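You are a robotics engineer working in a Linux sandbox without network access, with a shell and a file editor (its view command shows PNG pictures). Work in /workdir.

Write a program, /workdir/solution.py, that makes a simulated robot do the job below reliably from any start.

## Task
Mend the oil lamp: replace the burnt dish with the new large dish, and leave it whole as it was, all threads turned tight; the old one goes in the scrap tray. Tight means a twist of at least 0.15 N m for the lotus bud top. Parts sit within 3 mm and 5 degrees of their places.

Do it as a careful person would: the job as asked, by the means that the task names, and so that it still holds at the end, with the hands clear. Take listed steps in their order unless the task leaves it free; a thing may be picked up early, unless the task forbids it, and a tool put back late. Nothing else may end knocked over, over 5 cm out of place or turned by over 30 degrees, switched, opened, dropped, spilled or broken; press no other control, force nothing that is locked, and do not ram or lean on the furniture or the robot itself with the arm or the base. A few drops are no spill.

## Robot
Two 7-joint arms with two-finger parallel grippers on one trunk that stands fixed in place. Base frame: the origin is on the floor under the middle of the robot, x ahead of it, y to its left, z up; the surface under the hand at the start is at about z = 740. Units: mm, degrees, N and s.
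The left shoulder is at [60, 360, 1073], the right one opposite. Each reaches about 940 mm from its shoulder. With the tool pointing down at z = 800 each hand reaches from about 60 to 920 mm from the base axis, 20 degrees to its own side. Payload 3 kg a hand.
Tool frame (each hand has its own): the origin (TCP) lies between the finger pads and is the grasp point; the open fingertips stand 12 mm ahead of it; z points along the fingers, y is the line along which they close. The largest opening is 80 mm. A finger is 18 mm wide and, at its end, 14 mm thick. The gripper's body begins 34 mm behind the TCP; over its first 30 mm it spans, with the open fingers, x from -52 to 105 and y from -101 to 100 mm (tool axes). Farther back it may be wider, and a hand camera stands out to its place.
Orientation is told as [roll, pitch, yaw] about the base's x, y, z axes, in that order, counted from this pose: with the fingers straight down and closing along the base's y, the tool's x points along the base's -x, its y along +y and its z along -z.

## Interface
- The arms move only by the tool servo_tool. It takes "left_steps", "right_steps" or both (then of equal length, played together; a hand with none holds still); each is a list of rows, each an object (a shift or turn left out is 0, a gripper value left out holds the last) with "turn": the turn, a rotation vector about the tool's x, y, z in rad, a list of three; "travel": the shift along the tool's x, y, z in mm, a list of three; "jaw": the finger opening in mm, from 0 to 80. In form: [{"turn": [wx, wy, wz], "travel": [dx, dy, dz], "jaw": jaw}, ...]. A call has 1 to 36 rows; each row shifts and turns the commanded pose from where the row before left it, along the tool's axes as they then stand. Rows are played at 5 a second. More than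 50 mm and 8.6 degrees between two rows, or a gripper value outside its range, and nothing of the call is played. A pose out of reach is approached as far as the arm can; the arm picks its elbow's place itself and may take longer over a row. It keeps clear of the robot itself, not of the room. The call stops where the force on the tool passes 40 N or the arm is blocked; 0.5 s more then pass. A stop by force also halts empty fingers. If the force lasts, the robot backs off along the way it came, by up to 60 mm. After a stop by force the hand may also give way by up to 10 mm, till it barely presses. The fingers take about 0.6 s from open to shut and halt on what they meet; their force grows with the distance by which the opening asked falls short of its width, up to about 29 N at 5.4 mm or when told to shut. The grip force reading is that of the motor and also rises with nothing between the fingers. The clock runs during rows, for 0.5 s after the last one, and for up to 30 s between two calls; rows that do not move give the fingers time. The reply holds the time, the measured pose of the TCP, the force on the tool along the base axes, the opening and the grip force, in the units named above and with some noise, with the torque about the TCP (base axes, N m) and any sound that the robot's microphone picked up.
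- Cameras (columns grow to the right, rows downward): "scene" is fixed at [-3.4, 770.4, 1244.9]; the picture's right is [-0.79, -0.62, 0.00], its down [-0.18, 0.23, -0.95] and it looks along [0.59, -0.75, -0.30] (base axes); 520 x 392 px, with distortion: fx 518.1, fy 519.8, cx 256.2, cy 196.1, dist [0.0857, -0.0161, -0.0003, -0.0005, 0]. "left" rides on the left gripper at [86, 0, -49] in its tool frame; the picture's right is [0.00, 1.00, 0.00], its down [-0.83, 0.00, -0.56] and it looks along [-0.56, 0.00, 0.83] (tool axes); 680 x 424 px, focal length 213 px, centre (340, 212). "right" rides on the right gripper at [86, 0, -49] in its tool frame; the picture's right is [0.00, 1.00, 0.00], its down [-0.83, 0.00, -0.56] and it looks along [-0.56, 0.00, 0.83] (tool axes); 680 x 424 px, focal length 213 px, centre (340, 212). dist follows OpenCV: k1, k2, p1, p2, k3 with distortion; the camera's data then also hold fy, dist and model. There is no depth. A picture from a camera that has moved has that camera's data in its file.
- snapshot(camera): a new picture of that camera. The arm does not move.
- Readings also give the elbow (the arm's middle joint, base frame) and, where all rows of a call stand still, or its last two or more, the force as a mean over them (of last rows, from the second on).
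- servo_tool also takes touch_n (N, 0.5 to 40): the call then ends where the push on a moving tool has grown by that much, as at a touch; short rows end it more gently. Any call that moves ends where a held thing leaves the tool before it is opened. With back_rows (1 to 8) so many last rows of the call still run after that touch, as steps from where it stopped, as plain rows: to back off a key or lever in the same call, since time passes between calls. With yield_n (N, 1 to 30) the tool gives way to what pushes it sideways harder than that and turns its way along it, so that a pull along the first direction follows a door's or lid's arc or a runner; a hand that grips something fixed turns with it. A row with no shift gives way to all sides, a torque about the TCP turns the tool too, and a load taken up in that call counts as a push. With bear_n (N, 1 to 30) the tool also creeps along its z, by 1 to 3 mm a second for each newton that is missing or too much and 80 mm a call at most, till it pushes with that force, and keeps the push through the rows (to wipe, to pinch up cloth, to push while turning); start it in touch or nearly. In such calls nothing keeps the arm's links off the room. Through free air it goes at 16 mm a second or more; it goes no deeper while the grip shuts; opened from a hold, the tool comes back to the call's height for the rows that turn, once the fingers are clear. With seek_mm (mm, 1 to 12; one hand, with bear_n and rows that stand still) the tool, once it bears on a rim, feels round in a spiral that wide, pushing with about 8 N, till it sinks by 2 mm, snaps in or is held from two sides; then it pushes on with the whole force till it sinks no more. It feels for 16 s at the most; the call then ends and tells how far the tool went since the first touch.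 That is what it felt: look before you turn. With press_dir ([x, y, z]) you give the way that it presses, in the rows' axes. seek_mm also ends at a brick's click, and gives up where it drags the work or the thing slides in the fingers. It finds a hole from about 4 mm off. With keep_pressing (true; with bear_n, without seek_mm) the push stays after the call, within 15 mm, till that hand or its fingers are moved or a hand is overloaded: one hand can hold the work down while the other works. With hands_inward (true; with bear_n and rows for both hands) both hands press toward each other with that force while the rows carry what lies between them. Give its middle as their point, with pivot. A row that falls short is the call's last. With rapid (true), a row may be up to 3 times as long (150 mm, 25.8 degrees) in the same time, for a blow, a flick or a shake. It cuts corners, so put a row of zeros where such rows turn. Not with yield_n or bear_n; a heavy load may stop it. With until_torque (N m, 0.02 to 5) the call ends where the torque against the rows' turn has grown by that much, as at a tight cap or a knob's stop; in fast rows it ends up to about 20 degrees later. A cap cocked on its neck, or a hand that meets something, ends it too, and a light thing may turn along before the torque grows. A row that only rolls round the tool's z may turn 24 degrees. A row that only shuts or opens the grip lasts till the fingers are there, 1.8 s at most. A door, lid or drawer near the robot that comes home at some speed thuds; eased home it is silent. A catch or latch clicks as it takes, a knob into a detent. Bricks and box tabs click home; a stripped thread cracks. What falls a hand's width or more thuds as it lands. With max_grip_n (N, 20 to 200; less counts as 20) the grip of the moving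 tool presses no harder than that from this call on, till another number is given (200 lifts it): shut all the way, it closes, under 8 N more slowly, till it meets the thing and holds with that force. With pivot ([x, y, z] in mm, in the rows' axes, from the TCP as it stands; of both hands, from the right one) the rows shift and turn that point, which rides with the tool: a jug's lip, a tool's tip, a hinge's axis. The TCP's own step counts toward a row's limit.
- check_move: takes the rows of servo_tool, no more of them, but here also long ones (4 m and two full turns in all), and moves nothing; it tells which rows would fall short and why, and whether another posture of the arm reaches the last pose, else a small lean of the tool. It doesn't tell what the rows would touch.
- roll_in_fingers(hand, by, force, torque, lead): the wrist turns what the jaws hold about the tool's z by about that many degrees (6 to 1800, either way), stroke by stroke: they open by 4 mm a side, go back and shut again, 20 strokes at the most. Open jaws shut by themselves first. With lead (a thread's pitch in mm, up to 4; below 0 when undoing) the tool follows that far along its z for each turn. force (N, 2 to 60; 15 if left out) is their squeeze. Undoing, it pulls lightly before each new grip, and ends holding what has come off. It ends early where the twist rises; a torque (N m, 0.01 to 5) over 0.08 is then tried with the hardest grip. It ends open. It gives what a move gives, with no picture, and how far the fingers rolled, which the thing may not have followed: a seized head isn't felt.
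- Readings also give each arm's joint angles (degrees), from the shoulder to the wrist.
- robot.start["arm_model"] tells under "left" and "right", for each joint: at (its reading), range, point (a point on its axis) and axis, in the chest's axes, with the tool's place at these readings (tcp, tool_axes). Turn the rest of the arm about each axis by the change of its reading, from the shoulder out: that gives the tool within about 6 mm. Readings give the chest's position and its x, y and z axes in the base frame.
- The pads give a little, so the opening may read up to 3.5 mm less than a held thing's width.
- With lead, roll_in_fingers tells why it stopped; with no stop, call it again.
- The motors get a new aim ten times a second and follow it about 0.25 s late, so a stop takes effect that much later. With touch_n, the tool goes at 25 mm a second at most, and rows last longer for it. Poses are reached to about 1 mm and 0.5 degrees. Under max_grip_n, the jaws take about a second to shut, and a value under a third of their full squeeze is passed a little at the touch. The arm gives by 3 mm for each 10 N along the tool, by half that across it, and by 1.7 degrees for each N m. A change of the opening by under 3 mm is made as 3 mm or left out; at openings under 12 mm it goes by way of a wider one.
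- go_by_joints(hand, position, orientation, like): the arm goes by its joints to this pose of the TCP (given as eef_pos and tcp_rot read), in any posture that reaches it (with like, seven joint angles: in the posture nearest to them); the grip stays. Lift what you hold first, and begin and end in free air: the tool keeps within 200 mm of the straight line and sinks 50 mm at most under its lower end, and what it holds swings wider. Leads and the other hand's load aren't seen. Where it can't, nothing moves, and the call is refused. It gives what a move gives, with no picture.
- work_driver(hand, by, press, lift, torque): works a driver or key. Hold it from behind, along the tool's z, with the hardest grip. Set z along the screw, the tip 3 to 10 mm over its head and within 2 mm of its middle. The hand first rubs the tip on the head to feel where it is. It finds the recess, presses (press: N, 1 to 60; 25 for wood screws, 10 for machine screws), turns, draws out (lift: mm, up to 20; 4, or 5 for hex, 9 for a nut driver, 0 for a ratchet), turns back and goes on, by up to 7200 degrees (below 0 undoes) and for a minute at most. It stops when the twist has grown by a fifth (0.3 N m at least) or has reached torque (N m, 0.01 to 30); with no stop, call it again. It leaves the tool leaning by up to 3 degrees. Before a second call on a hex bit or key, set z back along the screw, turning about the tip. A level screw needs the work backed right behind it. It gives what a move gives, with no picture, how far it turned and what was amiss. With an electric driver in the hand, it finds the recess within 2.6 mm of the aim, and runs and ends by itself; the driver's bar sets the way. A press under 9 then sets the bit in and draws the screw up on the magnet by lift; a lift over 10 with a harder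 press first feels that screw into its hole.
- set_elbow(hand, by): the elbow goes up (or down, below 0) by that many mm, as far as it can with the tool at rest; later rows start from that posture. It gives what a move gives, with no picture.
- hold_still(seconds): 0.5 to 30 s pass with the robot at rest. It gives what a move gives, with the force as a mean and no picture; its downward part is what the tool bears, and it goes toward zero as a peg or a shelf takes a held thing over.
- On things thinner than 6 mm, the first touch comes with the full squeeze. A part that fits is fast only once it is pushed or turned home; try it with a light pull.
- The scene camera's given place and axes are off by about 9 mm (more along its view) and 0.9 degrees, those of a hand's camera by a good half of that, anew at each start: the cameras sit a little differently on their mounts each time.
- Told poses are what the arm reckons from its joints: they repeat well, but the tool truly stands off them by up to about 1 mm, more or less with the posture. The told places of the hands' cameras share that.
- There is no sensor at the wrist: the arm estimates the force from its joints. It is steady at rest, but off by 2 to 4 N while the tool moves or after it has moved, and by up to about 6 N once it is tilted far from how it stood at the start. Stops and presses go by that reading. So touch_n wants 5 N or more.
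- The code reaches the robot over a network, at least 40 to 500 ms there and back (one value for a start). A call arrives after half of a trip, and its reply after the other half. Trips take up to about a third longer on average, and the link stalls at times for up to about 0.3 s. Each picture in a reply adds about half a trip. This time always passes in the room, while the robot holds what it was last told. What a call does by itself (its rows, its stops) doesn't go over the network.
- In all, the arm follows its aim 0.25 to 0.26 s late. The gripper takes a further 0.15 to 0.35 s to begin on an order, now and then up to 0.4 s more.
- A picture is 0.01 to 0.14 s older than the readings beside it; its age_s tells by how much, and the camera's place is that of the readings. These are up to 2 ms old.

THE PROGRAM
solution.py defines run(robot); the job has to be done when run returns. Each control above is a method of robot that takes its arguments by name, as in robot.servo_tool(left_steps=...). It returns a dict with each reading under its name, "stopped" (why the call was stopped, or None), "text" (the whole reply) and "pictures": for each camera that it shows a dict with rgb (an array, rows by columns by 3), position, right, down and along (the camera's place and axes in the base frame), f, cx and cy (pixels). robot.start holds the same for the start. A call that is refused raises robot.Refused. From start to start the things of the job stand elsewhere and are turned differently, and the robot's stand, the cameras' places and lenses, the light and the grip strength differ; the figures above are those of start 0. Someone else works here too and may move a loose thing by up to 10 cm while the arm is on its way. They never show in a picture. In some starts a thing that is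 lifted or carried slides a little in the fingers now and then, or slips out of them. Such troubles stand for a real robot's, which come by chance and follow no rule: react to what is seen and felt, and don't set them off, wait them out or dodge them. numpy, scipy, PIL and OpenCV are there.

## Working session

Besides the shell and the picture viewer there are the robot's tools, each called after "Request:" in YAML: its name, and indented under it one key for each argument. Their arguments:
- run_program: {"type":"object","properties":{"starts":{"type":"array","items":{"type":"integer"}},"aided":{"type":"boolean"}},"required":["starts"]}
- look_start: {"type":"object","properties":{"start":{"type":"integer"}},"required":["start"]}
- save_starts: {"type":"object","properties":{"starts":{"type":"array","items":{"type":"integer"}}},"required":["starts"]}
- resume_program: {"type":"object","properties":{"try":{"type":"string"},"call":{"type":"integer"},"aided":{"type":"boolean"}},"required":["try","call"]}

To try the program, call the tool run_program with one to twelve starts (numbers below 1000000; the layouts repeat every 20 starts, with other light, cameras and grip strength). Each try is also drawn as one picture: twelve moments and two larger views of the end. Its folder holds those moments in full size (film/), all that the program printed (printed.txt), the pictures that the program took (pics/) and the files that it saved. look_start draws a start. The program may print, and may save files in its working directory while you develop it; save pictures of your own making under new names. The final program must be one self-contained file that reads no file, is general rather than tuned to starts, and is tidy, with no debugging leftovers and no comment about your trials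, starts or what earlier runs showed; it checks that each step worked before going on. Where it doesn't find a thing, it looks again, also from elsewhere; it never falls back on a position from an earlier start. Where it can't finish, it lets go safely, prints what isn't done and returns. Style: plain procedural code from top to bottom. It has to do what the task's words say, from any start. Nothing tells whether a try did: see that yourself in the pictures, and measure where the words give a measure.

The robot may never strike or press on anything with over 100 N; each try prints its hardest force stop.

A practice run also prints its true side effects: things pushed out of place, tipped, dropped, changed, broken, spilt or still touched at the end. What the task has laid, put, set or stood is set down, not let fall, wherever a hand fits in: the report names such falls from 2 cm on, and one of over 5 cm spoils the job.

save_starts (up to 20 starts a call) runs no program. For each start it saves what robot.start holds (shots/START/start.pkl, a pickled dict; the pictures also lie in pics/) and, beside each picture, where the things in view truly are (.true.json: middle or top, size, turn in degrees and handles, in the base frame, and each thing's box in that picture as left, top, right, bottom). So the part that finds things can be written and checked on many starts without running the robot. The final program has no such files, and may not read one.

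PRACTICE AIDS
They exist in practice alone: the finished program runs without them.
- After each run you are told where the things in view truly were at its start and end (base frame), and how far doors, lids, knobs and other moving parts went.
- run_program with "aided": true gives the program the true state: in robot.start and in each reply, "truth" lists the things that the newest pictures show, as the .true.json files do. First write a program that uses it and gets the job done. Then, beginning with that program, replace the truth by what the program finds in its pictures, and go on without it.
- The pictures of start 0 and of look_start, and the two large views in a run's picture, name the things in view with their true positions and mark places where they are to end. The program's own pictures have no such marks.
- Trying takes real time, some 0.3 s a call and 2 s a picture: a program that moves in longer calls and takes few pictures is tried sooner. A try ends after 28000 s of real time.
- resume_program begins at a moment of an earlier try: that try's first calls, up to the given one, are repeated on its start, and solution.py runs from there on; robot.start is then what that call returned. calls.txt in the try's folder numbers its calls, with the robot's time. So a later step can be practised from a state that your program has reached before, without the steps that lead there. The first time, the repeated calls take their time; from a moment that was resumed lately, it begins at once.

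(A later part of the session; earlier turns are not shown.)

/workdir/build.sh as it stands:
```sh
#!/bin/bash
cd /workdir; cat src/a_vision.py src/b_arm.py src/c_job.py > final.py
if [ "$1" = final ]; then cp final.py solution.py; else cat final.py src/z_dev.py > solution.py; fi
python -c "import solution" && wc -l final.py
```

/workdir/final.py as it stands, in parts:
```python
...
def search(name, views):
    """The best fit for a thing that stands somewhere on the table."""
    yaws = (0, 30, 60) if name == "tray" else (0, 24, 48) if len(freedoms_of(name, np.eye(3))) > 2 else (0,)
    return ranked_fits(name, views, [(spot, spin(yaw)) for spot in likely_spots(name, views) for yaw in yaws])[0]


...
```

Request:
run_program:
  starts: [1000,1001,1002,1003,1004,1005,1006,1007,1008,1009]

```text
start 1000: the program ran to its end; ended at 461 s after 291 calls; force stops 0; side effects: none; picture: runs/034_start1000/film.png
truly, at the start (base frame, mm): oil lamp foot middle [542.0, 201.0, 830.0], turned 108.0 degrees; lamp stem middle [542.0, 201.0, 793.0], turned 108.0 degrees; large dish middle [642.0, -61.0, 754.0], turned 103.0 degrees; lamp spool middle [542.0, 201.0, 850.0], turned 108.0 degrees; small dish middle [545.0, 202.0, 877.0], turned 108.0 degrees; red enamel bead middle [542.0, 201.0, 900.0], turned 108.0 degrees; lotus bud top middle [542.0, 201.0, 929.0], turned 108.0 degrees; burnt dish middle [547.0, 203.0, 823.0], turned 108.0 degrees; scrap top [495.0, -29.0, 744.0], turned -5.0 degrees; red gift box right inner wall middle [454.0, 508.0, 741.0], turned to 0.0 degrees (shut 90.0, open 0.0); red gift box right wall top middle [454.0, 540.0, 741.0], turned to 0.0 degrees (shut 90.0, open 0.0); red gift box right back ear middle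 [535.0, 581.0, 741.0], turned to 0.0 degrees (shut 90.0, open 0.0); red gift box right outer wall middle [454.0, 572.0, 741.0], turned to -0.0 degrees (shut 90.0, open 0.0); red gift box right lid wing middle [619.0, 592.0, 741.0], turned to 0.0 degrees (shut 90.0, open 0.0); scrap tray middle [495.0, -29.0, 755.0], turned -5.0 degrees; red gift box right front ear middle [372.0, 581.0, 741.0], turned to -0.0 degrees (shut 90.0, open 0.0)
truly, at the end (base frame, mm): oil lamp foot middle [542.0, 201.0, 830.0], turned 104.0 degrees; lamp stem middle [542.0, 201.0, 793.0], turned 104.0 degrees; large dish middle [548.0, 202.0, 823.0], turned 105.0 degrees; lamp spool middle [542.0, 201.0, 850.0], turned 105.0 degrees; small dish middle [545.0, 202.0, 877.0], turned 105.0 degrees; burnt dish middle [501.0, -29.0, 758.0], turned 90.0 degrees; scrap top [495.0, -29.0, 744.0], turned -5.0 degrees; scrap tray middle [495.0, -29.0, 755.0], turned -5.0 degrees; oil lamp leaflet middle [853.0, 144.0, 873.0], turned -95.0 degrees
truly, parts that move: red gift box right inner wall turns from 90 (shut) to 0 (open) degrees: 0 at the start, 0 to 0 on the way, 0 at the end; red gift box right wall top turns from 90 (shut) to 0 (open) degrees: 0 at the start, 0 to 0 on the way, 0 at the end; red gift box right back ear turns from 90 (shut) to 0 (open) degrees: 0 at the start, 0 to 0 on the way, 0 at the end; red gift box right outer wall turns from 90 (shut) to 0 (open) degrees: -0 at the start, -0 to -0 on the way, -0 at the end; red gift box right lid wing turns from 90 (shut) to 0 (open) degrees: 0 at the start, 0 to 0 on the way, 0 at the end; red gift box right front ear turns from 90 (shut) to 0 (open) degrees: -0 at the start, -0 to -0 on the way, -0 at the end; red gift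 box back wall turns from 90 (shut) to 0 (open) degrees: -0 at the start, -0 to -0 on the way, -0 at the end
The top is tight; it bore a twist of 0.27 N m

start 1001: the program ran to its end; ended at 551 s after 298 calls; force stops 0; side effects: none; picture: runs/034_start1001/film.png
truly, at the start (base frame, mm): oil lamp foot middle [523.0, 137.0, 830.0], turned 120.0 degrees; lamp stem middle [523.0, 137.0, 793.0], turned 120.0 degrees; large dish middle [712.0, -83.0, 754.0], turned 105.0 degrees; lamp spool middle [523.0, 137.0, 850.0], turned 120.0 degrees; small dish middle [527.0, 139.0, 877.0], turned 120.0 degrees; red enamel bead middle [523.0, 137.0, 900.0], turned 120.0 degrees; lotus bud top middle [523.0, 137.0, 929.0], turned 120.0 degrees; burnt dish middle [528.0, 140.0, 823.0], turned 120.0 degrees; scrap top [521.0, -100.0, 744.0], turned -90.0 degrees; scrap tray middle [521.0, -100.0, 755.0], turned -90.0 degrees; red gift box right inner wall middle [554.0, 458.0, 741.0], turned to 0.0 degrees (shut 90.0, open 0.0)
truly, at the end (base frame, mm): oil lamp foot middle [523.0, 132.0, 830.0], turned 113.0 degrees; lamp stem middle [523.0, 132.0, 793.0], turned 113.0 degrees; large dish middle [528.0, 134.0, 823.0], turned 113.0 degrees; lamp spool middle [523.0, 133.0, 850.0], turned 129.0 degrees; small dish middle [527.0, 134.0, 877.0], turned 112.0 degrees; red enamel bead middle [523.0, 133.0, 900.0], turned 121.0 degrees; lotus bud top middle [523.0, 132.0, 929.0], turned -114.0 degrees; burnt dish middle [523.0, -99.0, 758.0], turned 105.0 degrees; scrap top [521.0, -100.0, 744.0], turned -90.0 degrees; scrap tray middle [521.0, -100.0, 755.0], turned -90.0 degrees; oil lamp leaflet middle [923.0, 3.0, 873.0], turned -87.0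 degrees
truly, parts that move: red gift box right inner wall turns from 90 (shut) to 0 (open) degrees: 0 at the start, 0 to 0 on the way, 0 at the end; red gift box right wall top turns from 90 (shut) to 0 (open) degrees: 0 at the start, 0 to 0 on the way, 0 at the end; red gift box right outer wall turns from 90 (shut) to 0 (open) degrees: -0 at the start, -0 to -0 on the way, -0 at the end; red gift box right front ear turns from 90 (shut) to 0 (open) degrees: -0 at the start, -0 to -0 on the way, -0 at the end; red gift box right back ear turns from 90 (shut) to 0 (open) degrees: 0 at the start, 0 to 0 on the way, 0 at the end; red gift box front wall turns from 90 (shut) to 0 (open) degrees: 0 at the start, 0 to 0 on the way, 0 at the end; red gift box right lid wing turns from 90 (shut) to 0 (open) degrees: 0 at the start, 0 to 0 on the way, 0 at the end
The top is tight; it bore a twist of 0.24 N m

start 1002: the program ran to its end; ended at 573 s after 296 calls; force stops 0; side effects: none; picture: runs/034_start1002/film.png
truly, at the start (base frame, mm): oil lamp foot middle [497.0, 92.0, 830.0], turned 113.0 degrees; lamp stem middle [497.0, 92.0, 793.0], turned 113.0 degrees; large dish middle [585.0, -121.0, 754.0], turned 96.0 degrees; lamp spool middle [497.0, 92.0, 850.0], turned 113.0 degrees; small dish middle [500.0, 94.0, 877.0], turned 113.0 degrees; red enamel bead middle [497.0, 92.0, 900.0], turned 113.0 degrees; lotus bud top middle [497.0, 92.0, 929.0], turned 113.0 degrees; burnt dish middle [502.0, 95.0, 823.0], turned 113.0 degrees; scrap top [371.0, -150.0, 744.0], turned -90.0 degrees; scrap tray middle [371.0, -150.0, 755.0], turned -90.0 degrees; red gift box right inner wall middle [404.0, 408.0, 741.0], turned to 0.0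 degrees (shut 90.0, open 0.0); red gift box right wall top middle [404.0, 440.0, 741.0], turned to 0.0 degrees (shut 90.0, open 0.0); red gift box right outer wall middle [404.0, 472.0, 741.0], turned to -0.0 degrees (shut 90.0, open 0.0); red gift box right back ear middle [485.0, 481.0, 741.0], turned to 0.0 degrees (shut 90.0, open 0.0)
truly, at the end (base frame, mm): oil lamp foot middle [497.0, 93.0, 830.0], turned 113.0 degrees; lamp stem middle [497.0, 93.0, 793.0], turned 113.0 degrees; large dish middle [494.0, 88.0, 823.0], turned -31.0 degrees; lamp spool middle [497.0, 92.0, 850.0], turned 128.0 degrees; small dish middle [500.0, 94.0, 877.0], turned 114.0 degrees; red enamel bead middle [497.0, 92.0, 900.0], turned 112.0 degrees; lotus bud top middle [497.0, 93.0, 929.0], turned -116.0 degrees; burnt dish middle [373.0, -152.0, 758.0], turned 90.0 degrees; scrap top [371.0, -150.0, 744.0], turned -90.0 degrees; scrap tray middle [371.0, -150.0, 755.0], turned -90.0 degrees; oil lamp leaflet middle [779.0, 13.0, 873.0], turned -86.0 degrees
truly, parts that move: red gift box right inner wall turns from 90 (shut) to 0 (open) degrees: 0 at the start, 0 to 0 on the way, 0 at the end; red gift box right wall top turns from 90 (shut) to 0 (open) degrees: 0 at the start, 0 to 0 on the way, 0 at the end; red gift box right outer wall turns from 90 (shut) to 0 (open) degrees: -0 at the start, -0 to -0 on the way, -0 at the end; red gift box right back ear turns from 90 (shut) to 0 (open) degrees: 0 at the start, 0 to 0 on the way, 0 at the end; red gift box right lid wing turns from 90 (shut) to 0 (open) degrees: 0 at the start, 0 to 0 on the way, 0 at the end; red gift box right front ear turns from 90 (shut) to 0 (open) degrees: -0 at the start, -0 to -0 on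 the way, -0 at the end; red gift box back wall turns from 90 (shut) to 0 (open) degrees: -0 at the start, -0 to -0 on the way, -0 at the end; red gift box lid turns from 90 (shut) to 0 (open) degrees: -0 at the start, -0 to -0 on the way, -0 at the end
The top is tight; it bore a twist of 0.22 N m

start 1003: the program ran to its end; ended at 529 s after 295 calls; force stops 0; side effects: none; picture: runs/034_start1003/film.png
truly, at the start (base frame, mm): oil lamp foot middle [687.0, 270.0, 830.0], turned 75.0 degrees; lamp stem middle [687.0, 270.0, 793.0], turned 75.0 degrees; large dish middle [718.0, 6.0, 754.0], turned 77.0 degrees; lamp spool middle [687.0, 270.0, 850.0], turned 75.0 degrees; small dish middle [691.0, 269.0, 877.0], turned 75.0 degrees; red enamel bead middle [687.0, 270.0, 900.0], turned 75.0 degrees; lotus bud top middle [687.0, 270.0, 929.0], turned 75.0 degrees; burnt dish middle [693.0, 268.0, 823.0], turned 75.0 degrees; scrap top [521.0, 0.0, 744.0], turned -90.0 degrees; scrap tray middle [521.0, 0.0, 755.0], turned -90.0 degrees; red gift box right inner wall middle [553.0, 559.0, 741.0], turned to 0.0 degrees (shut 90.0, open 0.0)
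truly, at the end (base frame, mm): oil lamp foot middle [687.0, 269.0, 830.0], turned 75.0 degrees; lamp stem middle [687.0, 269.0, 793.0], turned 75.0 degrees; large dish middle [693.0, 267.0, 823.0], turned 74.0 degrees; lamp spool middle [688.0, 270.0, 850.0], turned 74.0 degrees; small dish middle [687.0, 265.0, 877.0], turned 0.0 degrees; red enamel bead middle [688.0, 269.0, 900.0], turned 82.0 degrees; lotus bud top middle [687.0, 269.0, 929.0], turned -154.0 degrees; burnt dish middle [529.0, -5.0, 758.0], turned 50.0 degrees; scrap top [521.0, 0.0, 744.0], turned -90.0 degrees; scrap tray middle [521.0, 0.0, 755.0], turned -90.0 degrees; oil lamp leaflet middle [936.0, 140.0, 873.0], turned -98.0 degrees
truly, parts that move: red gift box right inner wall turns from 90 (shut) to 0 (open) degrees: 0 at the start, 0 to 0 on the way, 0 at the end; red gift box right wall top turns from 90 (shut) to 0 (open) degrees: 0 at the start, 0 to 0 on the way, 0 at the end; red gift box right back ear turns from 90 (shut) to 0 (open) degrees: 0 at the start, 0 to 0 on the way, 0 at the end; red gift box right lid wing turns from 90 (shut) to 0 (open) degrees: 0 at the start, 0 to 0 on the way, 0 at the end; red gift box right outer wall turns from 90 (shut) to 0 (open) degrees: -0 at the start, -0 to -0 on the way, -0 at the end; red gift box right front ear turns from 90 (shut) to 0 (open) degrees: -0 at the start, -0 to -0 on the way, -0 at the end; red gift box back wall turns from 90 (shut) to 0 (open) degrees: -0 at the start, -0 to -0 on the way, -0 at the end; red gift box lid turns from 90 (shut) to 0 (open) degrees: -0 at the start, -0 to -0 on the way, -0 at the end
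The top is tight; it bore a twist of 0.20 N m

start 1004: the program ran to its end; ended at 892 s after 455 calls; force stops 0; side effects: none; picture: runs/034_start1004/film.png
truly, at the start (base frame, mm): oil lamp foot middle [445.0, 161.0, 830.0], turned 123.0 degrees; lamp stem middle [445.0, 161.0, 793.0], turned 123.0 degrees; large dish middle [596.0, -37.0, 754.0], turned 111.0 degrees; lamp spool middle [445.0, 161.0, 850.0], turned 123.0 degrees; small dish middle [449.0, 163.0, 877.0], turned 123.0 degrees; red enamel bead middle [445.0, 161.0, 900.0], turned 123.0 degrees; lotus bud top middle [445.0, 161.0, 929.0], turned 123.0 degrees; burnt dish middle [450.0, 165.0, 823.0], turned 123.0 degrees; scrap top [371.0, -100.0, 744.0], turned -90.0 degrees; scrap tray middle [371.0, -100.0, 755.0], turned -90.0 degrees; red gift box right inner wall middle [404.0, 458.0, 741.0], turned to 0.0 degrees (shut 90.0, open 0.0); red gift box right back ear middle [485.0, 531.0, 741.0], turned to 0.0 degrees (shut 90.0, open 0.0); red gift box right lid wing middle [569.0, 542.0, 741.0], turned to 0.0 degrees (shut 90.0, open 0.0); red gift box right wall top middle [404.0, 490.0, 741.0], turned to 0.0 degrees (shut 90.0, open 0.0); red gift box right outer wall middle [404.0, 522.0, 741.0], turned to -0.0 degrees (shut 90.0, open 0.0)
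truly, at the end (base frame, mm): oil lamp foot middle [446.0, 161.0, 830.0], turned 123.0 degrees; lamp stem middle [446.0, 161.0, 793.0], turned 123.0 degrees; large dish middle [451.0, 164.0, 823.0], turned 123.0 degrees; lamp spool middle [447.0, 161.0, 850.0], turned 161.0 degrees; small dish middle [449.0, 163.0, 877.0], turned 123.0 degrees; red enamel bead middle [446.0, 160.0, 900.0], turned 118.0 degrees; lotus bud top middle [446.0, 161.0, 929.0], turned -136.0 degrees; burnt dish middle [381.0, -100.0, 758.0], turned 106.0 degrees; scrap top [371.0, -100.0, 744.0], turned -90.0 degrees; scrap tray middle [371.0, -100.0, 755.0], turned -90.0 degrees; oil lamp leaflet middle [800.0, 92.0, 873.0], turned -95.0 degrees
truly, parts that move: red gift box right inner wall turns from 90 (shut) to 0 (open) degrees: 0 at the start, 0 to 0 on the way, 0 at the end; red gift box right back ear turns from 90 (shut) to 0 (open) degrees: 0 at the start, 0 to 0 on the way, 0 at the end; red gift box right lid wing turns from 90 (shut) to 0 (open) degrees: 0 at the start, 0 to 0 on the way, 0 at the end; red gift box right wall top turns from 90 (shut) to 0 (open) degrees: 0 at the start, 0 to 0 on the way, 0 at the end; red gift box right outer wall turns from 90 (shut) to 0 (open) degrees: -0 at the start, -0 to -0 on the way, -0 at the end; red gift box right front ear turns from 90 (shut) to 0 (open) degrees: -0 at the start, -0 to -0 on the way, -0 at the end; red gift box back wall turns from 90 (shut) to 0 (open) degrees: -0 at the start, -0 to -0 on the way, -0 at the end; red gift box lid turns from 90 (shut) to 0 (open) degrees: -0 at the start, -0 to -0 on the way, -0 at the end
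Mishap: the fingers meet something on their way to the spool
Mishap: stopped in row 4 (left hand): the held thing left the tool; the commanded pose is now the measured one
Mishap: stopped in row 20 (left hand): the held thing left the tool; the commanded pose is now the measured one
Mishap: stopped in row 25 (left hand): the held thing left the tool; the commanded pose is now the measured one
Mishap: stopped in row 4 (left hand): the held thing left the tool; the commanded pose is now the measured one
The top is tight; it bore a twist of 0.23 N m

start 1005: the program ran to its end; ended at 471 s after 290 calls; force stops 0; side effects: none; picture: runs/034_start1005/film.png
truly, at the start (base frame, mm): oil lamp foot middle [604.0, 209.0, 830.0], turned 72.0 degrees; large dish middle [577.0, -19.0, 754.0], turned 90.0 degrees; lamp spool middle [604.0, 209.0, 850.0], turned 72.0 degrees; small dish middle [607.0, 208.0, 877.0], turned 72.0 degrees; red enamel bead middle [604.0, 209.0, 900.0], turned 72.0 degrees; lotus bud top middle [604.0, 209.0, 929.0], turned 72.0 degrees; burnt dish middle [609.0, 207.0, 823.0], turned 72.0 degrees; scrap top [421.0, -100.0, 744.0], turned -90.0 degrees; red gift box right inner wall middle [453.0, 459.0, 741.0], turned to 0.0 degrees (shut 90.0, open 0.0); red gift box right back ear middle [535.0, 532.0, 741.0], turned to 0.0 degrees (shut 90.0, open 0.0); red gift box right wall top middle [453.0, 490.0, 741.0], turned to 0.0 degrees (shut 90.0, open 0.0); red gift box right outer wall middle [453.0, 523.0, 741.0], turned to -0.0 degrees (shut 90.0, open 0.0); red gift box right lid wing middle [618.0, 542.0, 741.0], turned to 0.0 degrees (shut 90.0, open 0.0); red gift box right front ear middle [372.0,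 532.0, 741.0], turned to -0.0 degrees (shut 90.0, open 0.0); red gift box back wall middle [536.0, 650.0, 741.0], turned to -0.0 degrees (shut 90.0, open 0.0)
truly, at the end (base frame, mm): oil lamp foot middle [603.0, 209.0, 830.0], turned 72.0 degrees; lamp stem middle [603.0, 209.0, 793.0], turned 72.0 degrees; large dish middle [607.0, 213.0, 823.0], turned 143.0 degrees; lamp spool middle [603.0, 209.0, 850.0], turned 88.0 degrees; small dish middle [606.0, 208.0, 877.0], turned 71.0 degrees; red enamel bead middle [603.0, 209.0, 900.0], turned 79.0 degrees; lotus bud top middle [603.0, 209.0, 929.0], turned -158.0 degrees; burnt dish middle [422.0, -103.0, 758.0], turned 41.0 degrees; scrap top [421.0, -100.0, 744.0], turned -90.0 degrees; scrap tray middle [421.0, -100.0, 755.0], turned -90.0 degrees; oil lamp leaflet middle [850.0, 64.0, 873.0], turned -86.0 degrees
truly, parts that move: red gift box right inner wall turns from 90 (shut) to 0 (open) degrees: 0 at the start, 0 to 0 on the way, 0 at the end; red gift box right back ear turns from 90 (shut) to 0 (open) degrees: 0 at the start, 0 to 0 on the way, 0 at the end; red gift box right wall top turns from 90 (shut) to 0 (open) degrees: 0 at the start, 0 to 0 on the way, 0 at the end; red gift box right outer wall turns from 90 (shut) to 0 (open) degrees: -0 at the start, -0 to -0 on the way, -0 at the end; red gift box right lid wing turns from 90 (shut) to 0 (open) degrees: 0 at the start, 0 to 0 on the way, 0 at the end; red gift box right front ear turns from 90 (shut) to 0 (open) degrees: -0 at the start, -0 to -0 on the way, -0 at the end; red gift box back wall turns from 90 (shut) to 0 (open) degrees: -0 at the start, -0 to -0 on the way, -0 at the end; red gift box lid turns from 90 (shut) to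 0 (open) degrees: -0 at the start, -0 to -0 on the way, -0 at the end
The top is tight; it bore a twist of 0.32 N m

start 1006: the program ran to its end; ended at 552 s after 306 calls; force stops 0; side effects: none; picture: runs/034_start1006/film.png
truly, at the start (base frame, mm): oil lamp foot middle [425.0, 102.0, 830.0], turned 124.0 degrees; large dish middle [562.0, -186.0, 754.0], turned 85.0 degrees; lamp spool middle [425.0, 102.0, 850.0], turned 124.0 degrees; small dish middle [429.0, 104.0, 877.0], turned 124.0 degrees; red enamel bead middle [425.0, 102.0, 900.0], turned 124.0 degrees; lotus bud top middle [425.0, 102.0, 929.0], turned 124.0 degrees; burnt dish middle [430.0, 105.0, 823.0], turned 124.0 degrees; scrap top [371.0, -200.0, 744.0], turned -90.0 degrees; red gift box right inner wall middle [404.0, 358.0, 741.0], turned to 0.0 degrees (shut 90.0, open 0.0); red gift box right wall top middle [404.0, 390.0, 741.0], turned to 0.0 degrees (shut 90.0, open 0.0); red gift box right outer wall middle [404.0, 422.0, 741.0], turned to -0.0 degrees (shut 90.0, open 0.0); red gift box right back ear middle [485.0, 431.0, 741.0], turned to 0.0 degrees (shut 90.0, open 0.0); red gift box right lid wing middle [569.0, 442.0, 741.0], turned to 0.0 degrees (shut 90.0, open 0.0); red gift box right front ear middle [322.0, 431.0, 741.0], turned to -0.0 degrees (shut 90.0, open 0.0)
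truly, at the end (base frame, mm): oil lamp foot middle [426.0, 102.0, 830.0], turned 122.0 degrees; lamp stem middle [426.0, 102.0, 793.0], turned 122.0 degrees; large dish middle [421.0, 102.0, 823.0], turned -94.0 degrees; lamp spool middle [427.0, 102.0, 850.0], turned 95.0 degrees; small dish middle [430.0, 104.0, 877.0], turned 122.0 degrees; red enamel bead middle [427.0, 102.0, 900.0], turned 122.0 degrees; lotus bud top middle [426.0, 102.0, 929.0], turned -102.0 degrees; burnt dish middle [380.0, -199.0, 758.0], turned 104.0 degrees; scrap top [371.0, -200.0, 744.0], turned -90.0 degrees; scrap tray middle [371.0, -200.0, 755.0], turned -90.0 degrees; oil lamp leaflet middle [770.0, 50.0, 873.0], turned -92.0 degrees
truly, parts that move: red gift box right inner wall turns from 90 (shut) to 0 (open) degrees: 0 at the start, 0 to 0 on the way, 0 at the end; red gift box right wall top turns from 90 (shut) to 0 (open) degrees: 0 at the start, 0 to 0 on the way, 0 at the end; red gift box right outer wall turns from 90 (shut) to 0 (open) degrees: -0 at the start, -0 to -0 on the way, -0 at the end; red gift box right back ear turns from 90 (shut) to 0 (open) degrees: 0 at the start, 0 to 0 on the way, 0 at the end; red gift box right lid wing turns from 90 (shut) to 0 (open) degrees: 0 at the start, 0 to 0 on the way, 0 at the end; red gift box right front ear turns from 90 (shut) to 0 (open) degrees: -0 at the start, -0 to -0 on the way, -0 at the end; red gift box back wall turns from 90 (shut) to 0 (open) degrees: -0 at the start, -0 to -0 on the way, -0 at the end; red gift box lid turns from 90 (shut) to 0 (open) degrees: -0 at the start, -0 to -0 on the way, -0 at the end
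The top is tight; it bore a twist of 0.25 N m

start 1007: the program ran to its end; ended at 494 s after 294 calls; force stops 0; side effects: none; picture: runs/034_start1007/film.png
truly, at the start (base frame, mm): oil lamp foot middle [576.0, 184.0, 830.0], turned 80.0 degrees; large dish middle [579.0, 29.0, 754.0], turned 98.0 degrees; lamp spool middle [576.0, 184.0, 850.0], turned 80.0 degrees; small dish middle [580.0, 183.0, 877.0], turned 80.0 degrees; red enamel bead middle [576.0, 184.0, 900.0], turned 80.0 degrees; lotus bud top middle [576.0, 184.0, 929.0], turned 80.0 degrees; burnt dish middle [582.0, 183.0, 823.0], turned 80.0 degrees; scrap top [371.0, -100.0, 744.0], turned -90.0 degrees; red gift box right lid wing middle [568.0, 542.0, 741.0], turned to 0.0 degrees (shut 90.0, open 0.0); red gift box right back ear middle [485.0, 532.0, 741.0], turned to 0.0 degrees (shut 90.0, open 0.0); red gift box right inner wall middle [403.0, 459.0, 741.0], turned to 0.0 degrees (shut 90.0, open 0.0); red gift box right wall top middle [403.0, 490.0, 741.0], turned to 0.0 degrees (shut 90.0, open 0.0); oil lamp leaflet middle [805.0, 119.0, 873.0], turned -89.0 degrees; red gift box right outer wall middle [403.0, 523.0, 741.0], turned to -0.0 degrees (shut 90.0, open 0.0)
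truly, at the end (base frame, mm): oil lamp foot middle [576.0, 185.0, 830.0], turned 79.0 degrees; lamp stem middle [576.0, 185.0, 793.0], turned 79.0 degrees; large dish middle [571.0, 183.0, 823.0], turned -64.0 degrees; lamp spool middle [577.0, 185.0, 850.0], turned 88.0 degrees; small dish middle [581.0, 185.0, 877.0], turned 80.0 degrees; red enamel bead middle [577.0, 185.0, 900.0], turned 80.0 degrees; lotus bud top middle [576.0, 185.0, 929.0], turned -147.0 degrees; burnt dish middle [379.0, -104.0, 758.0], turned 51.0 degrees; scrap top [371.0, -100.0, 744.0], turned -90.0 degrees; scrap tray middle [371.0, -100.0, 755.0], turned -90.0 degrees
truly, parts that move: red gift box right lid wing turns from 90 (shut) to 0 (open) degrees: 0 at the start, 0 to 0 on the way, 0 at the end; red gift box right back ear turns from 90 (shut) to 0 (open) degrees: 0 at the start, 0 to 0 on the way, 0 at the end; red gift box right inner wall turns from 90 (shut) to 0 (open) degrees: 0 at the start, 0 to 0 on the way, 0 at the end; red gift box right wall top turns from 90 (shut) to 0 (open) degrees: 0 at the start, 0 to 0 on the way, 0 at the end; red gift box right outer wall turns from 90 (shut) to 0 (open) degrees: -0 at the start, -0 to -0 on the way, -0 at the end; red gift box right front ear turns from 90 (shut) to 0 (open) degrees: -0 at the start, -0 to -0 on the way, -0 at the end; red gift box lid turns from 90 (shut) to 0 (open) degrees: -0 at the start, -0 to -0 on the way, -0 at the end; red gift box back wall turns from 90 (shut) to 0 (open) degrees: -0 at the start, -0 to -0 on the way, -0 at the end
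The top is tight; it bore a twist of 0.24 N m

start 1008: the program ran to its end; ended at 497 s after 304 calls; force stops 0; side effects: none; picture: runs/034_start1008/film.png
truly, at the start (base frame, mm): oil lamp foot middle [447.0, 199.0, 830.0], turned 106.0 degrees; large dish middle [614.0, -61.0, 754.0], turned 103.0 degrees; lamp spool middle [447.0, 199.0, 850.0], turned 106.0 degrees; small dish middle [451.0, 200.0, 877.0], turned 106.0 degrees; red enamel bead middle [447.0, 199.0, 900.0], turned 106.0 degrees; lotus bud top middle [447.0, 199.0, 929.0], turned 106.0 degrees; burnt dish middle [453.0, 201.0, 823.0], turned 106.0 degrees; scrap top [421.0, -50.0, 744.0], turned -90.0 degrees; red gift box right inner wall middle [453.0, 509.0, 741.0], turned to 0.0 degrees (shut 90.0, open 0.0); oil lamp leaflet middle [838.0, 98.0, 873.0], turned -97.0 degrees
truly, at the end (base frame, mm): oil lamp foot middle [447.0, 199.0, 830.0], turned 106.0 degrees; lamp stem middle [447.0, 199.0, 793.0], turned 106.0 degrees; large dish middle [453.0, 200.0, 823.0], turned 106.0 degrees; lamp spool middle [447.0, 199.0, 850.0], turned 123.0 degrees; small dish middle [451.0, 200.0, 877.0], turned 107.0 degrees; red enamel bead middle [448.0, 199.0, 900.0], turned 112.0 degrees; lotus bud top middle [447.0, 199.0, 929.0], turned -136.0 degrees; burnt dish middle [427.0, -49.0, 758.0], turned 90.0 degrees; scrap top [421.0, -50.0, 744.0], turned -90.0 degrees; scrap tray middle [421.0, -50.0, 755.0], turned -90.0 degrees; oil lamp leaflet middle [838.0, 98.0, 873.0], turned -97.0 degrees
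truly, parts that move: red gift box right inner wall turns from 90 (shut) to 0 (open) degrees: 0 at the start, 0 to 0 on the way, 0 at the end; red gift box right wall top turns from 90 (shut) to 0 (open) degrees: 0 at the start, 0 to 0 on the way, 0 at the end; red gift box right outer wall turns from 90 (shut) to 0 (open) degrees: -0 at the start, -0 to -0 on the way, -0 at the end; red gift box right front ear turns from 90 (shut) to 0 (open) degrees: -0 at the start, -0 to -0 on the way, -0 at the end; red gift box right back ear turns from 90 (shut) to 0 (open) degrees: 0 at the start, 0 to 0 on the way, 0 at the end; red gift box right lid wing turns from 90 (shut) to 0 (open) degrees: 0 at the start, 0 to 0 on the way, 0 at the end; red gift box back wall turns from 90 (shut) to 0 (open) degrees: -0 at the start, -0 to -0 on the way, -0 at the end; red gift box lid turns from 90 (shut) to 0 (open) degrees: -0 at the start, -0 to -0 on the way, -0 at the end
The top is tight; it bore a twist of 0.20 N m

start 1009: the program ran to its end; ended at 495 s after 297 calls; force stops 0; side effects: none; picture: runs/034_start1009/film.png
truly, at the start (base frame, mm): oil lamp foot middle [375.0, 163.0, 830.0], turned 120.0 degrees; lamp stem middle [375.0, 163.0, 793.0], turned 120.0 degrees; large dish middle [590.0, -114.0, 754.0], turned 89.0 degrees; lamp spool middle [375.0, 163.0, 850.0], turned 120.0 degrees; small dish middle [379.0, 165.0, 877.0], turned 120.0 degrees; red enamel bead middle [375.0, 163.0, 900.0], turned 120.0 degrees; lotus bud top middle [375.0, 163.0, 929.0], turned 120.0 degrees; burnt dish middle [381.0, 166.0, 823.0], turned 120.0 degrees; scrap top [397.0, -163.0, 744.0], turned 110.0 degrees; oil lamp leaflet middle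 [761.0, -4.0, 873.0], turned -89.0 degrees; red gift box right inner wall middle [403.0, 409.0, 741.0], turned to 0.0 degrees (shut 90.0, open 0.0); red gift box right wall top middle [403.0, 440.0, 741.0], turned to 0.0 degrees (shut 90.0, open 0.0); red gift box right outer wall middle [403.0, 473.0, 741.0], turned to -0.0 degrees (shut 90.0, open 0.0); scrap tray middle [397.0, -163.0, 755.0], turned 110.0 degrees; red gift box right back ear middle [485.0, 482.0, 741.0], turned to 0.0 degrees (shut 90.0, open 0.0); red gift box right front ear middle [322.0, 482.0, 741.0], turned to -0.0 degrees (shut 90.0, open 0.0)
truly, at the end (base frame, mm): oil lamp foot middle [376.0, 165.0, 830.0], turned 120.0 degrees; lamp stem middle [376.0, 165.0, 793.0], turned 120.0 degrees; large dish middle [370.0, 166.0, 823.0], turned -99.0 degrees; lamp spool middle [377.0, 165.0, 850.0], turned 128.0 degrees; small dish middle [380.0, 167.0, 877.0], turned 119.0 degrees; red enamel bead middle [377.0, 165.0, 900.0], turned 110.0 degrees; lotus bud top middle [376.0, 165.0, 929.0], turned -103.0 degrees; burnt dish middle [407.0, -160.0, 758.0], turned 114.0 degrees; scrap top [397.0, -163.0, 744.0], turned 110.0 degrees; scrap tray middle [397.0, -163.0, 755.0], turned 110.0 degrees; oil lamp leaflet middle [761.0, -4.0, 873.0], turned -89.0 degrees
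truly, parts that move: red gift box right inner wall turns from 90 (shut) to 0 (open) degrees: 0 at the start, 0 to 0 on the way, 0 at the end; red gift box right wall top turns from 90 (shut) to 0 (open) degrees: 0 at the start, 0 to 0 on the way, 0 at the end; red gift box right outer wall turns from 90 (shut) to 0 (open) degrees: -0 at the start, -0 to -0 on the way, -0 at the end; red gift box right back ear turns from 90 (shut) to 0 (open) degrees: 0 at the start, 0 to 0 on the way, 0 at the end; red gift box right front ear turns from 90 (shut) to 0 (open) degrees: -0 at the start, -0 to -0 on the way, -0 at the end; red gift box right lid wing turns from 90 (shut) to 0 (open) degrees: 0 at the start, 0 to 0 on the way, 0 at the end; red gift box front wall turns from 90 (shut) to 0 (open) degrees: 0 at the start, 0 to 0 on the way, 0 at the end; red gift box back wall turns from 90 (shut) to 0 (open) degrees: -0 at the start, -0 to -0 on the way, -0 at the end
The top is tight; it bore a twist of 0.25 N m
```

View /workdir/runs/034_start1000/film.png

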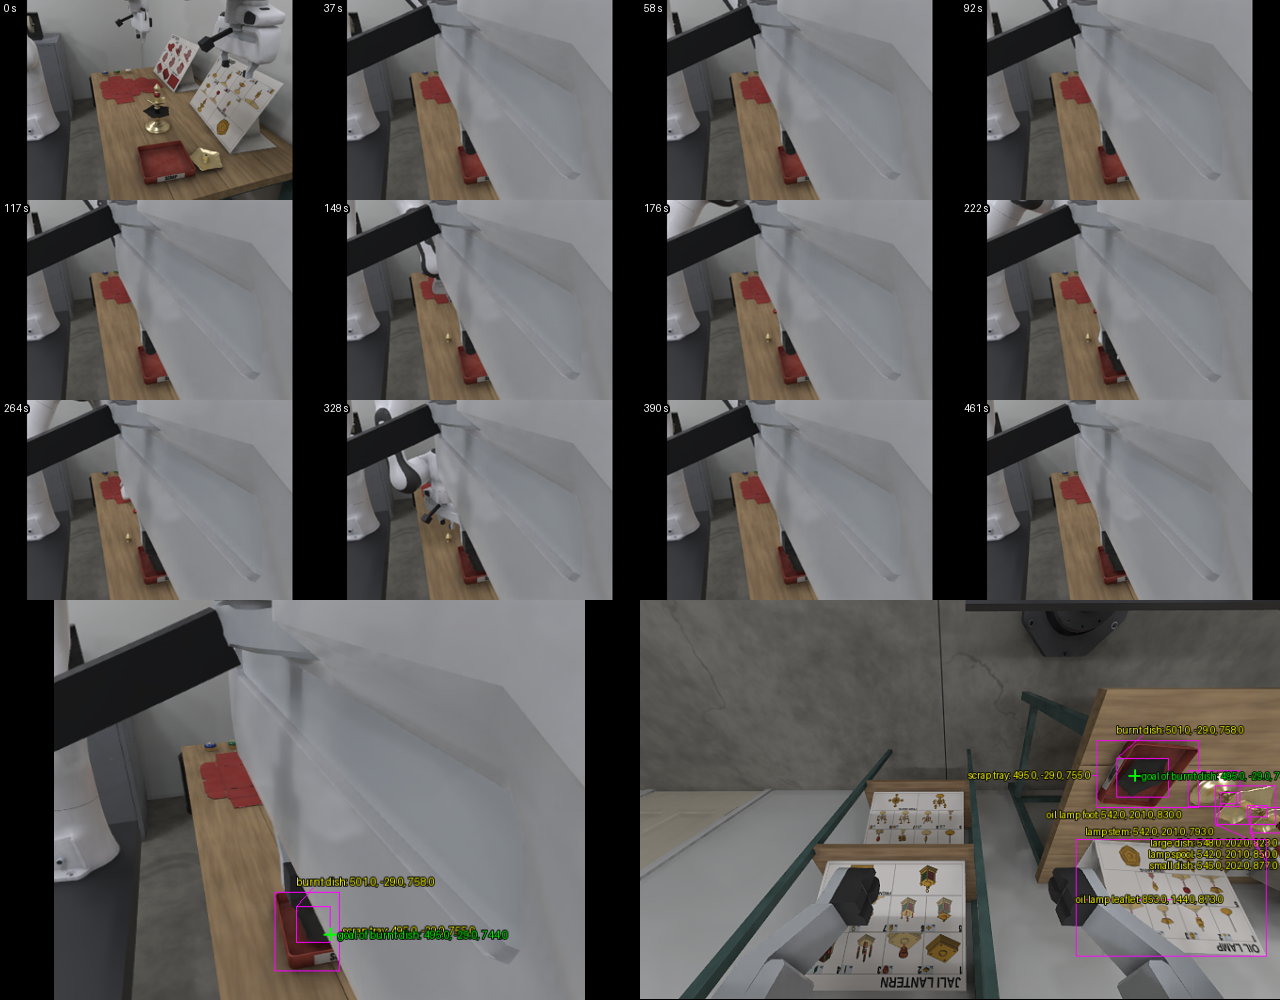

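```bash
cd /workdir; ls runs/034_start1000 runs/034_start1000/film; ls runs/034_start1000/pics | tail -8; tail -32 runs/034_start1001/calls.txt | tr '\n' ';'
```

```text
runs/034_start1000:
calls.txt
film
film.png
pics
printed.txt
solution.py

runs/034_start1000/film:
00_0s.png
01_37s.png
02_58s.png
03_92s.png
04_117s.png
05_149s.png
06_176s.png
07_222s.png
08_264s.png
09_328s.png
10_390s.png
11_461s.png
316_left.json
316_left.png
323_left.json
323_left.png
325_left.json
325_left.png
328_left.json
328_left.png
267 506.4 s servo_tool;268 507.6 s hold_still;269 508.8 s servo_tool;270 510.0 s hold_still;271 511.2 s servo_tool;272 511.4 s snapshot;273 513.5 s servo_tool;274 514.9 s servo_tool;275 516.1 s hold_still;276 517.7 s servo_tool;277 518.9 s hold_still;278 520.1 s servo_tool;279 520.3 s snapshot;280 522.2 s servo_tool;281 523.5 s servo_tool;282 524.8 s hold_still;283 526.4 s servo_tool;284 527.6 s hold_still;285 528.8 s servo_tool;286 529.0 s snapshot;287 531.4 s servo_tool;288 532.8 s servo_tool;289 534.0 s hold_still;290 535.6 s servo_tool;291 536.9 s hold_still;292 538.0 s servo_tool;293 538.2 s snapshot;294 545.1 s servo_tool;295 545.3 s snapshot;296 547.9 s servo_tool;297 548.2 s snapshot;298 550.9 s servo_tool;
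```

```bash
cd /workdir; cat > endv.py <<'E'
import sys,glob,json,re,numpy as np
from PIL import Image,ImageDraw
dirs=sorted(glob.glob(f'runs/{sys.argv[1]}_start*'))
W=Image.new('RGB',(5*300,((len(dirs)+4)//5)*400))
for k,d in enumerate(dirs):
    ps=sorted(glob.glob(d+'/pics/*_left.png'),key=lambda p:int(re.search(r'(\d+)_left',p)[1]))
    a=Image.open(ps[-2]).crop((265,95,415,245)).resize((300,300),Image.LANCZOS);b=Image.open(ps[-1]).crop((220,130,460,250)).resize((200,100))
    ImageDraw.Draw(a).text((3,3),d.split('start')[1],fill='white')
    W.paste(a,(k%5*300,k//5*400));W.paste(b,(k%5*300+50,k//5*400+300))
W.save('view/end.png')
E
python endv.py 034
```

```text
(no output)
```

View /workdir/view/end.png

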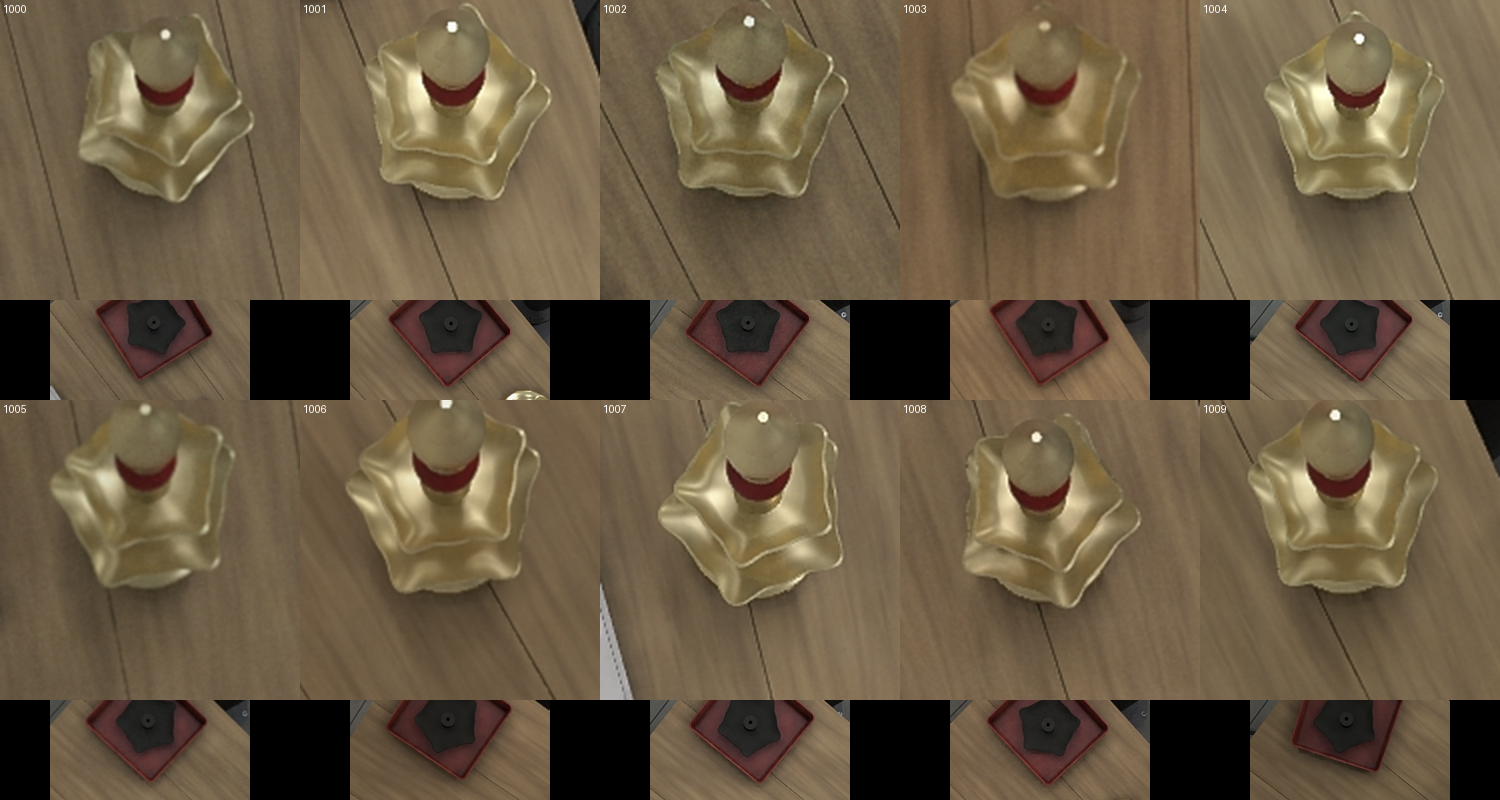

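```bash
cd /workdir; cat x6.py; sed -i "s/0[0-9]*\[[^]]*\]_start/0[23][0-9]_start/" x6.py; python x6.py 2>&1 | tail -50 | cut -c1-200
```

```text
import pickle,glob,numpy as np
A=[]
for f in sorted(glob.glob('runs/02[2-5]_start*/log.pkl')):
    L=pickle.load(open(f,'rb'));o=[]
    for i in range(len(L)-3):
        if [l[0] for l in L[i:i+4]]==['servo_tool','hold_still','servo_tool','hold_still']:
            t=[l[2]['left_wrist_torque'][2] for l in L[i:i+4]];o.append((round(t[0]-t[3],2),round(t[1]-t[3],2),round(t[2]-t[3],2),L[i][2]['left_wrist_force'][2]))
    if o: print(f[5:17],[x[:2] for x in o],[x[3] for x in o]);A+=o
A=np.array(A);print(A.mean(0),A.std(0),np.std(A[:,0]-A[:,1]))
020_start121 [(0.03, 0.03), (0.01, 0.02), (-0.01, 0.01), (0.03, 0.03), (0.01, 0.03), (0.03, 0.01), (0.01, -0.02), (-0.02, 0.0), (0.09, 0.08), (-0.01, 0.01), (0.01, 0.02), (0.01, 0.02), (0.0, 0.0), (-0
020_start122 [(0.24, 0.15), (0.27, 0.17), (0.29, 0.16), (0.32, 0.17), (0.28, 0.21)] [5.5, 4.3, 2.3, 4.5, 4.5]
022_start108 [(0.27, 0.18), (0.25, 0.16), (0.16, 0.1), (0.11, 0.09), (0.26, 0.17)] [4.5, 3.9, 3.9, 3.7, 3.1]
024_start108 [(0.18, 0.1), (0.24, 0.15), (0.24, 0.19), (0.25, 0.18), (0.17, 0.12)] [4.9, 3.5, 2.5, 3.2, 4.1]
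024_start130 [(0.22, 0.11), (0.24, 0.15), (0.25, 0.16), (0.27, 0.17), (0.05, -0.06)] [3.8, 5.5, 4.4, 5.5, 2.2]
024_start131 [(0.16, 0.12), (0.29, 0.21), (0.28, 0.18)] [5.7, 4.7, 6.5]
025_start104 [(0.2, 0.16), (0.2, 0.12), (0.21, 0.18), (0.15, 0.1), (0.14, 0.13)] [5.6, 7.6, 4.3, 4.6, 5.1]
025_start130 [(0.16, 0.09), (0.34, 0.26), (0.25, 0.17), (0.24, 0.17), (0.11, 0.04)] [5.7, 5.6, 4.4, 4.1, 3.5]
025_start132 [(0.24, 0.16), (0.31, 0.19), (0.38, 0.24), (0.32, 0.22)] [3.1, 6.5, 6.1, 4.9]
025_start133 [(0.23, 0.17), (0.28, 0.2), (0.23, 0.16), (0.26, 0.2), (0.29, 0.22)] [6.4, 8.7, 9.6, 6.1, 6.5]
025_start135 [(0.18, 0.13), (0.19, 0.1), (0.24, 0.15), (0.14, 0.11), (0.24, 0.15)] [5.4, 1.7, 4.2, 4.8, 5.0]
026_start134 [(0.18, 0.19), (0.23, 0.15), (0.25, 0.18), (0.25, 0.16), (0.37, 0.22)] [2.8, 3.4, 3.2, 3.7, 3.6]
026_start136 [(0.15, 0.12), (0.15, 0.11), (0.25, 0.16), (0.35, 0.21), (0.34, 0.24)] [6.5, 6.0, 3.8, 4.2, 3.7]
026_start137 [(0.24, 0.17), (0.37, 0.22), (0.31, 0.2), (0.21, 0.19), (0.28, 0.21)] [4.1, 3.5, 2.3, 3.6, 2.4]
026_start138 [(0.2, 0.11), (0.16, 0.07), (0.28, 0.16), (0.31, 0.16), (0.24, 0.16), (0.19, 0.15), (0.18, 0.2), (0.29, 0.16), (0.37, 0.25)] [6.3, 3.6, 6.5, 6.6, 6.0, 6.1, 5.0, 5.7, 5.4]
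027_start140 [(0.14, 0.1), (0.21, 0.13), (0.32, 0.19), (0.28, 0.21), (0.31, 0.2)] [5.1, 4.7, 3.9, 4.5, 2.7]
027_start141 [(0.11, 0.04), (0.24, 0.18), (0.24, 0.19), (0.28, 0.19), (0.25, 0.17)] [3.4, 4.4, 4.2, 3.8, 4.1]
027_start142 [(0.18, 0.1), (0.16, 0.2), (0.25, 0.21), (0.29, 0.2), (0.25, 0.15)] [2.8, 10.0, 3.8, 4.3, 2.9]
027_start143 [(0.15, 0.05), (0.21, 0.16), (0.31, 0.23), (0.31, 0.18), (0.33, 0.21)] [2.7, 4.1, 6.2, 5.9, 5.4]
027_start144 [(0.31, 0.18), (0.3, 0.22), (0.3, 0.21)] [7.4, 7.2, 10.8]
027_start145 [(0.29, 0.19), (0.29, 0.21), (0.25, 0.19), (0.2, 0.15), (0.19, 0.13)] [5.5, 5.0, 4.8, 5.0, 4.1]
028_start104 [(0.22, 0.18), (0.25, 0.18), (0.24, 0.19), (0.17, 0.13), (0.17, 0.11)] [6.4, 5.0, 4.6, 6.4, 6.2]
028_start140 [(0.38, 0.28), (0.27, 0.16), (0.34, 0.19), (0.36, 0.22), (0.24, 0.18)] [3.3, 3.6, 3.6, 3.6, 2.3]
029_start146 [(0.26, 0.16), (0.23, 0.11), (0.29, 0.21), (0.31, 0.19), (0.17, 0.14)] [4.6, 5.3, 6.0, 5.2, 6.7]
029_start147 [(0.17, 0.12), (0.26, 0.18), (0.25, 0.16), (0.32, 0.2), (0.26, 0.17)] [4.0, 5.2, 4.7, 5.6, 5.9]
029_start148 [(0.29, 0.16), (0.3, 0.22), (0.28, 0.2), (0.28, 0.21), (0.22, 0.16)] [3.9, 6.4, 6.3, 3.5, 3.4]
029_start149 [(0.2, 0.14), (0.3, 0.24), (0.29, 0.19), (0.37, 0.25), (0.24, 0.18)] [5.1, 5.8, 5.0, 5.8, 5.4]
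029_start150 [(0.15, 0.1), (0.27, 0.19), (0.3, 0.22), (0.4, 0.23), (0.25, 0.15)] [3.2, 2.4, 1.7, 1.7, 1.3]
029_start151 [(0.22, 0.17), (0.28, 0.19), (0.3, 0.2), (0.31, 0.21), (0.19, 0.14)] [4.8, 3.7, 2.8, 4.1, 5.2]
029_start152 [(0.23, 0.17), (0.29, 0.18), (0.24, 0.15), (0.2, 0.14)] [3.3, 5.6, 5.9, 5.1]
029_start153 [(0.3, 0.22), (0.22, 0.14), (0.2, 0.17), (0.27, 0.2), (0.26, 0.17)] [3.5, 2.4, 3.4, 2.8, 3.1]
029_start154 [(0.25, 0.18), (0.27, 0.18), (0.17, 0.14), (0.18, 0.12), (0.28, 0.2)] [4.6, 5.9, 4.0, 3.7, 4.0]
029_start155 [(0.23, 0.14), (0.26, 0.18), (0.17, 0.12), (0.22, 0.15), (0.3, 0.21)] [4.1, 5.7, 4.7, 7.7, 5.4]
033_start146 [(0.16, 0.1), (0.26, 0.19), (0.25, 0.16), (0.32, 0.21), (0.26, 0.18)] [4.6, 7.3, 10.4, 6.5, 5.2]
033_start147 [(0.24, 0.15), (0.14, 0.04), (0.31, 0.2), (0.31, 0.17), (0.02, -0.03)] [5.2, 4.1, 7.8, 6.7, 4.4]
033_start149 [(0.2, 0.18), (0.35, 0.26), (0.39, 0.2), (0.28, 0.22)] [4.3, 4.9, 4.7, 5.7]
033_start156 [(0.25, 0.17), (0.21, 0.13), (0.29, 0.19), (0.31, 0.21), (0.32, 0.21)] [3.3, 5.1, 4.5, 5.4, 5.5]
033_start157 [(0.19, 0.13), (0.24, 0.17), (0.15, -0.02), (0.27, 0.19)] [4.9, 6.8, 3.9, 4.8]
033_start158 [(0.14, 0.14), (0.14, 0.12), (0.32, 0.22), (0.21, 0.11), (0.24, 0.17)] [6.2, 4.9, 6.5, 5.1, 5.4]
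033_start159 [(0.28, 0.2), (0.28, 0.15), (0.3, 0.21), (0.35, 0.27), (0.27, 0.18)] [4.0, 3.1, 4.3, 4.2, 3.8]
033_start160 [(0.19, 0.13), (0.28, 0.21), (0.29, 0.23)] [2.5, 7.6, 6.3]
[ 2.18108108e-01  1.47927928e-01 -6.75675676e-04  5.04594595e+00] [0.09915875 0.06907519 0.00885281 1.70791922] 0.04261670741996484
```

```bash
cd /workdir; ./build.sh
```

```text
1282 final.py
```

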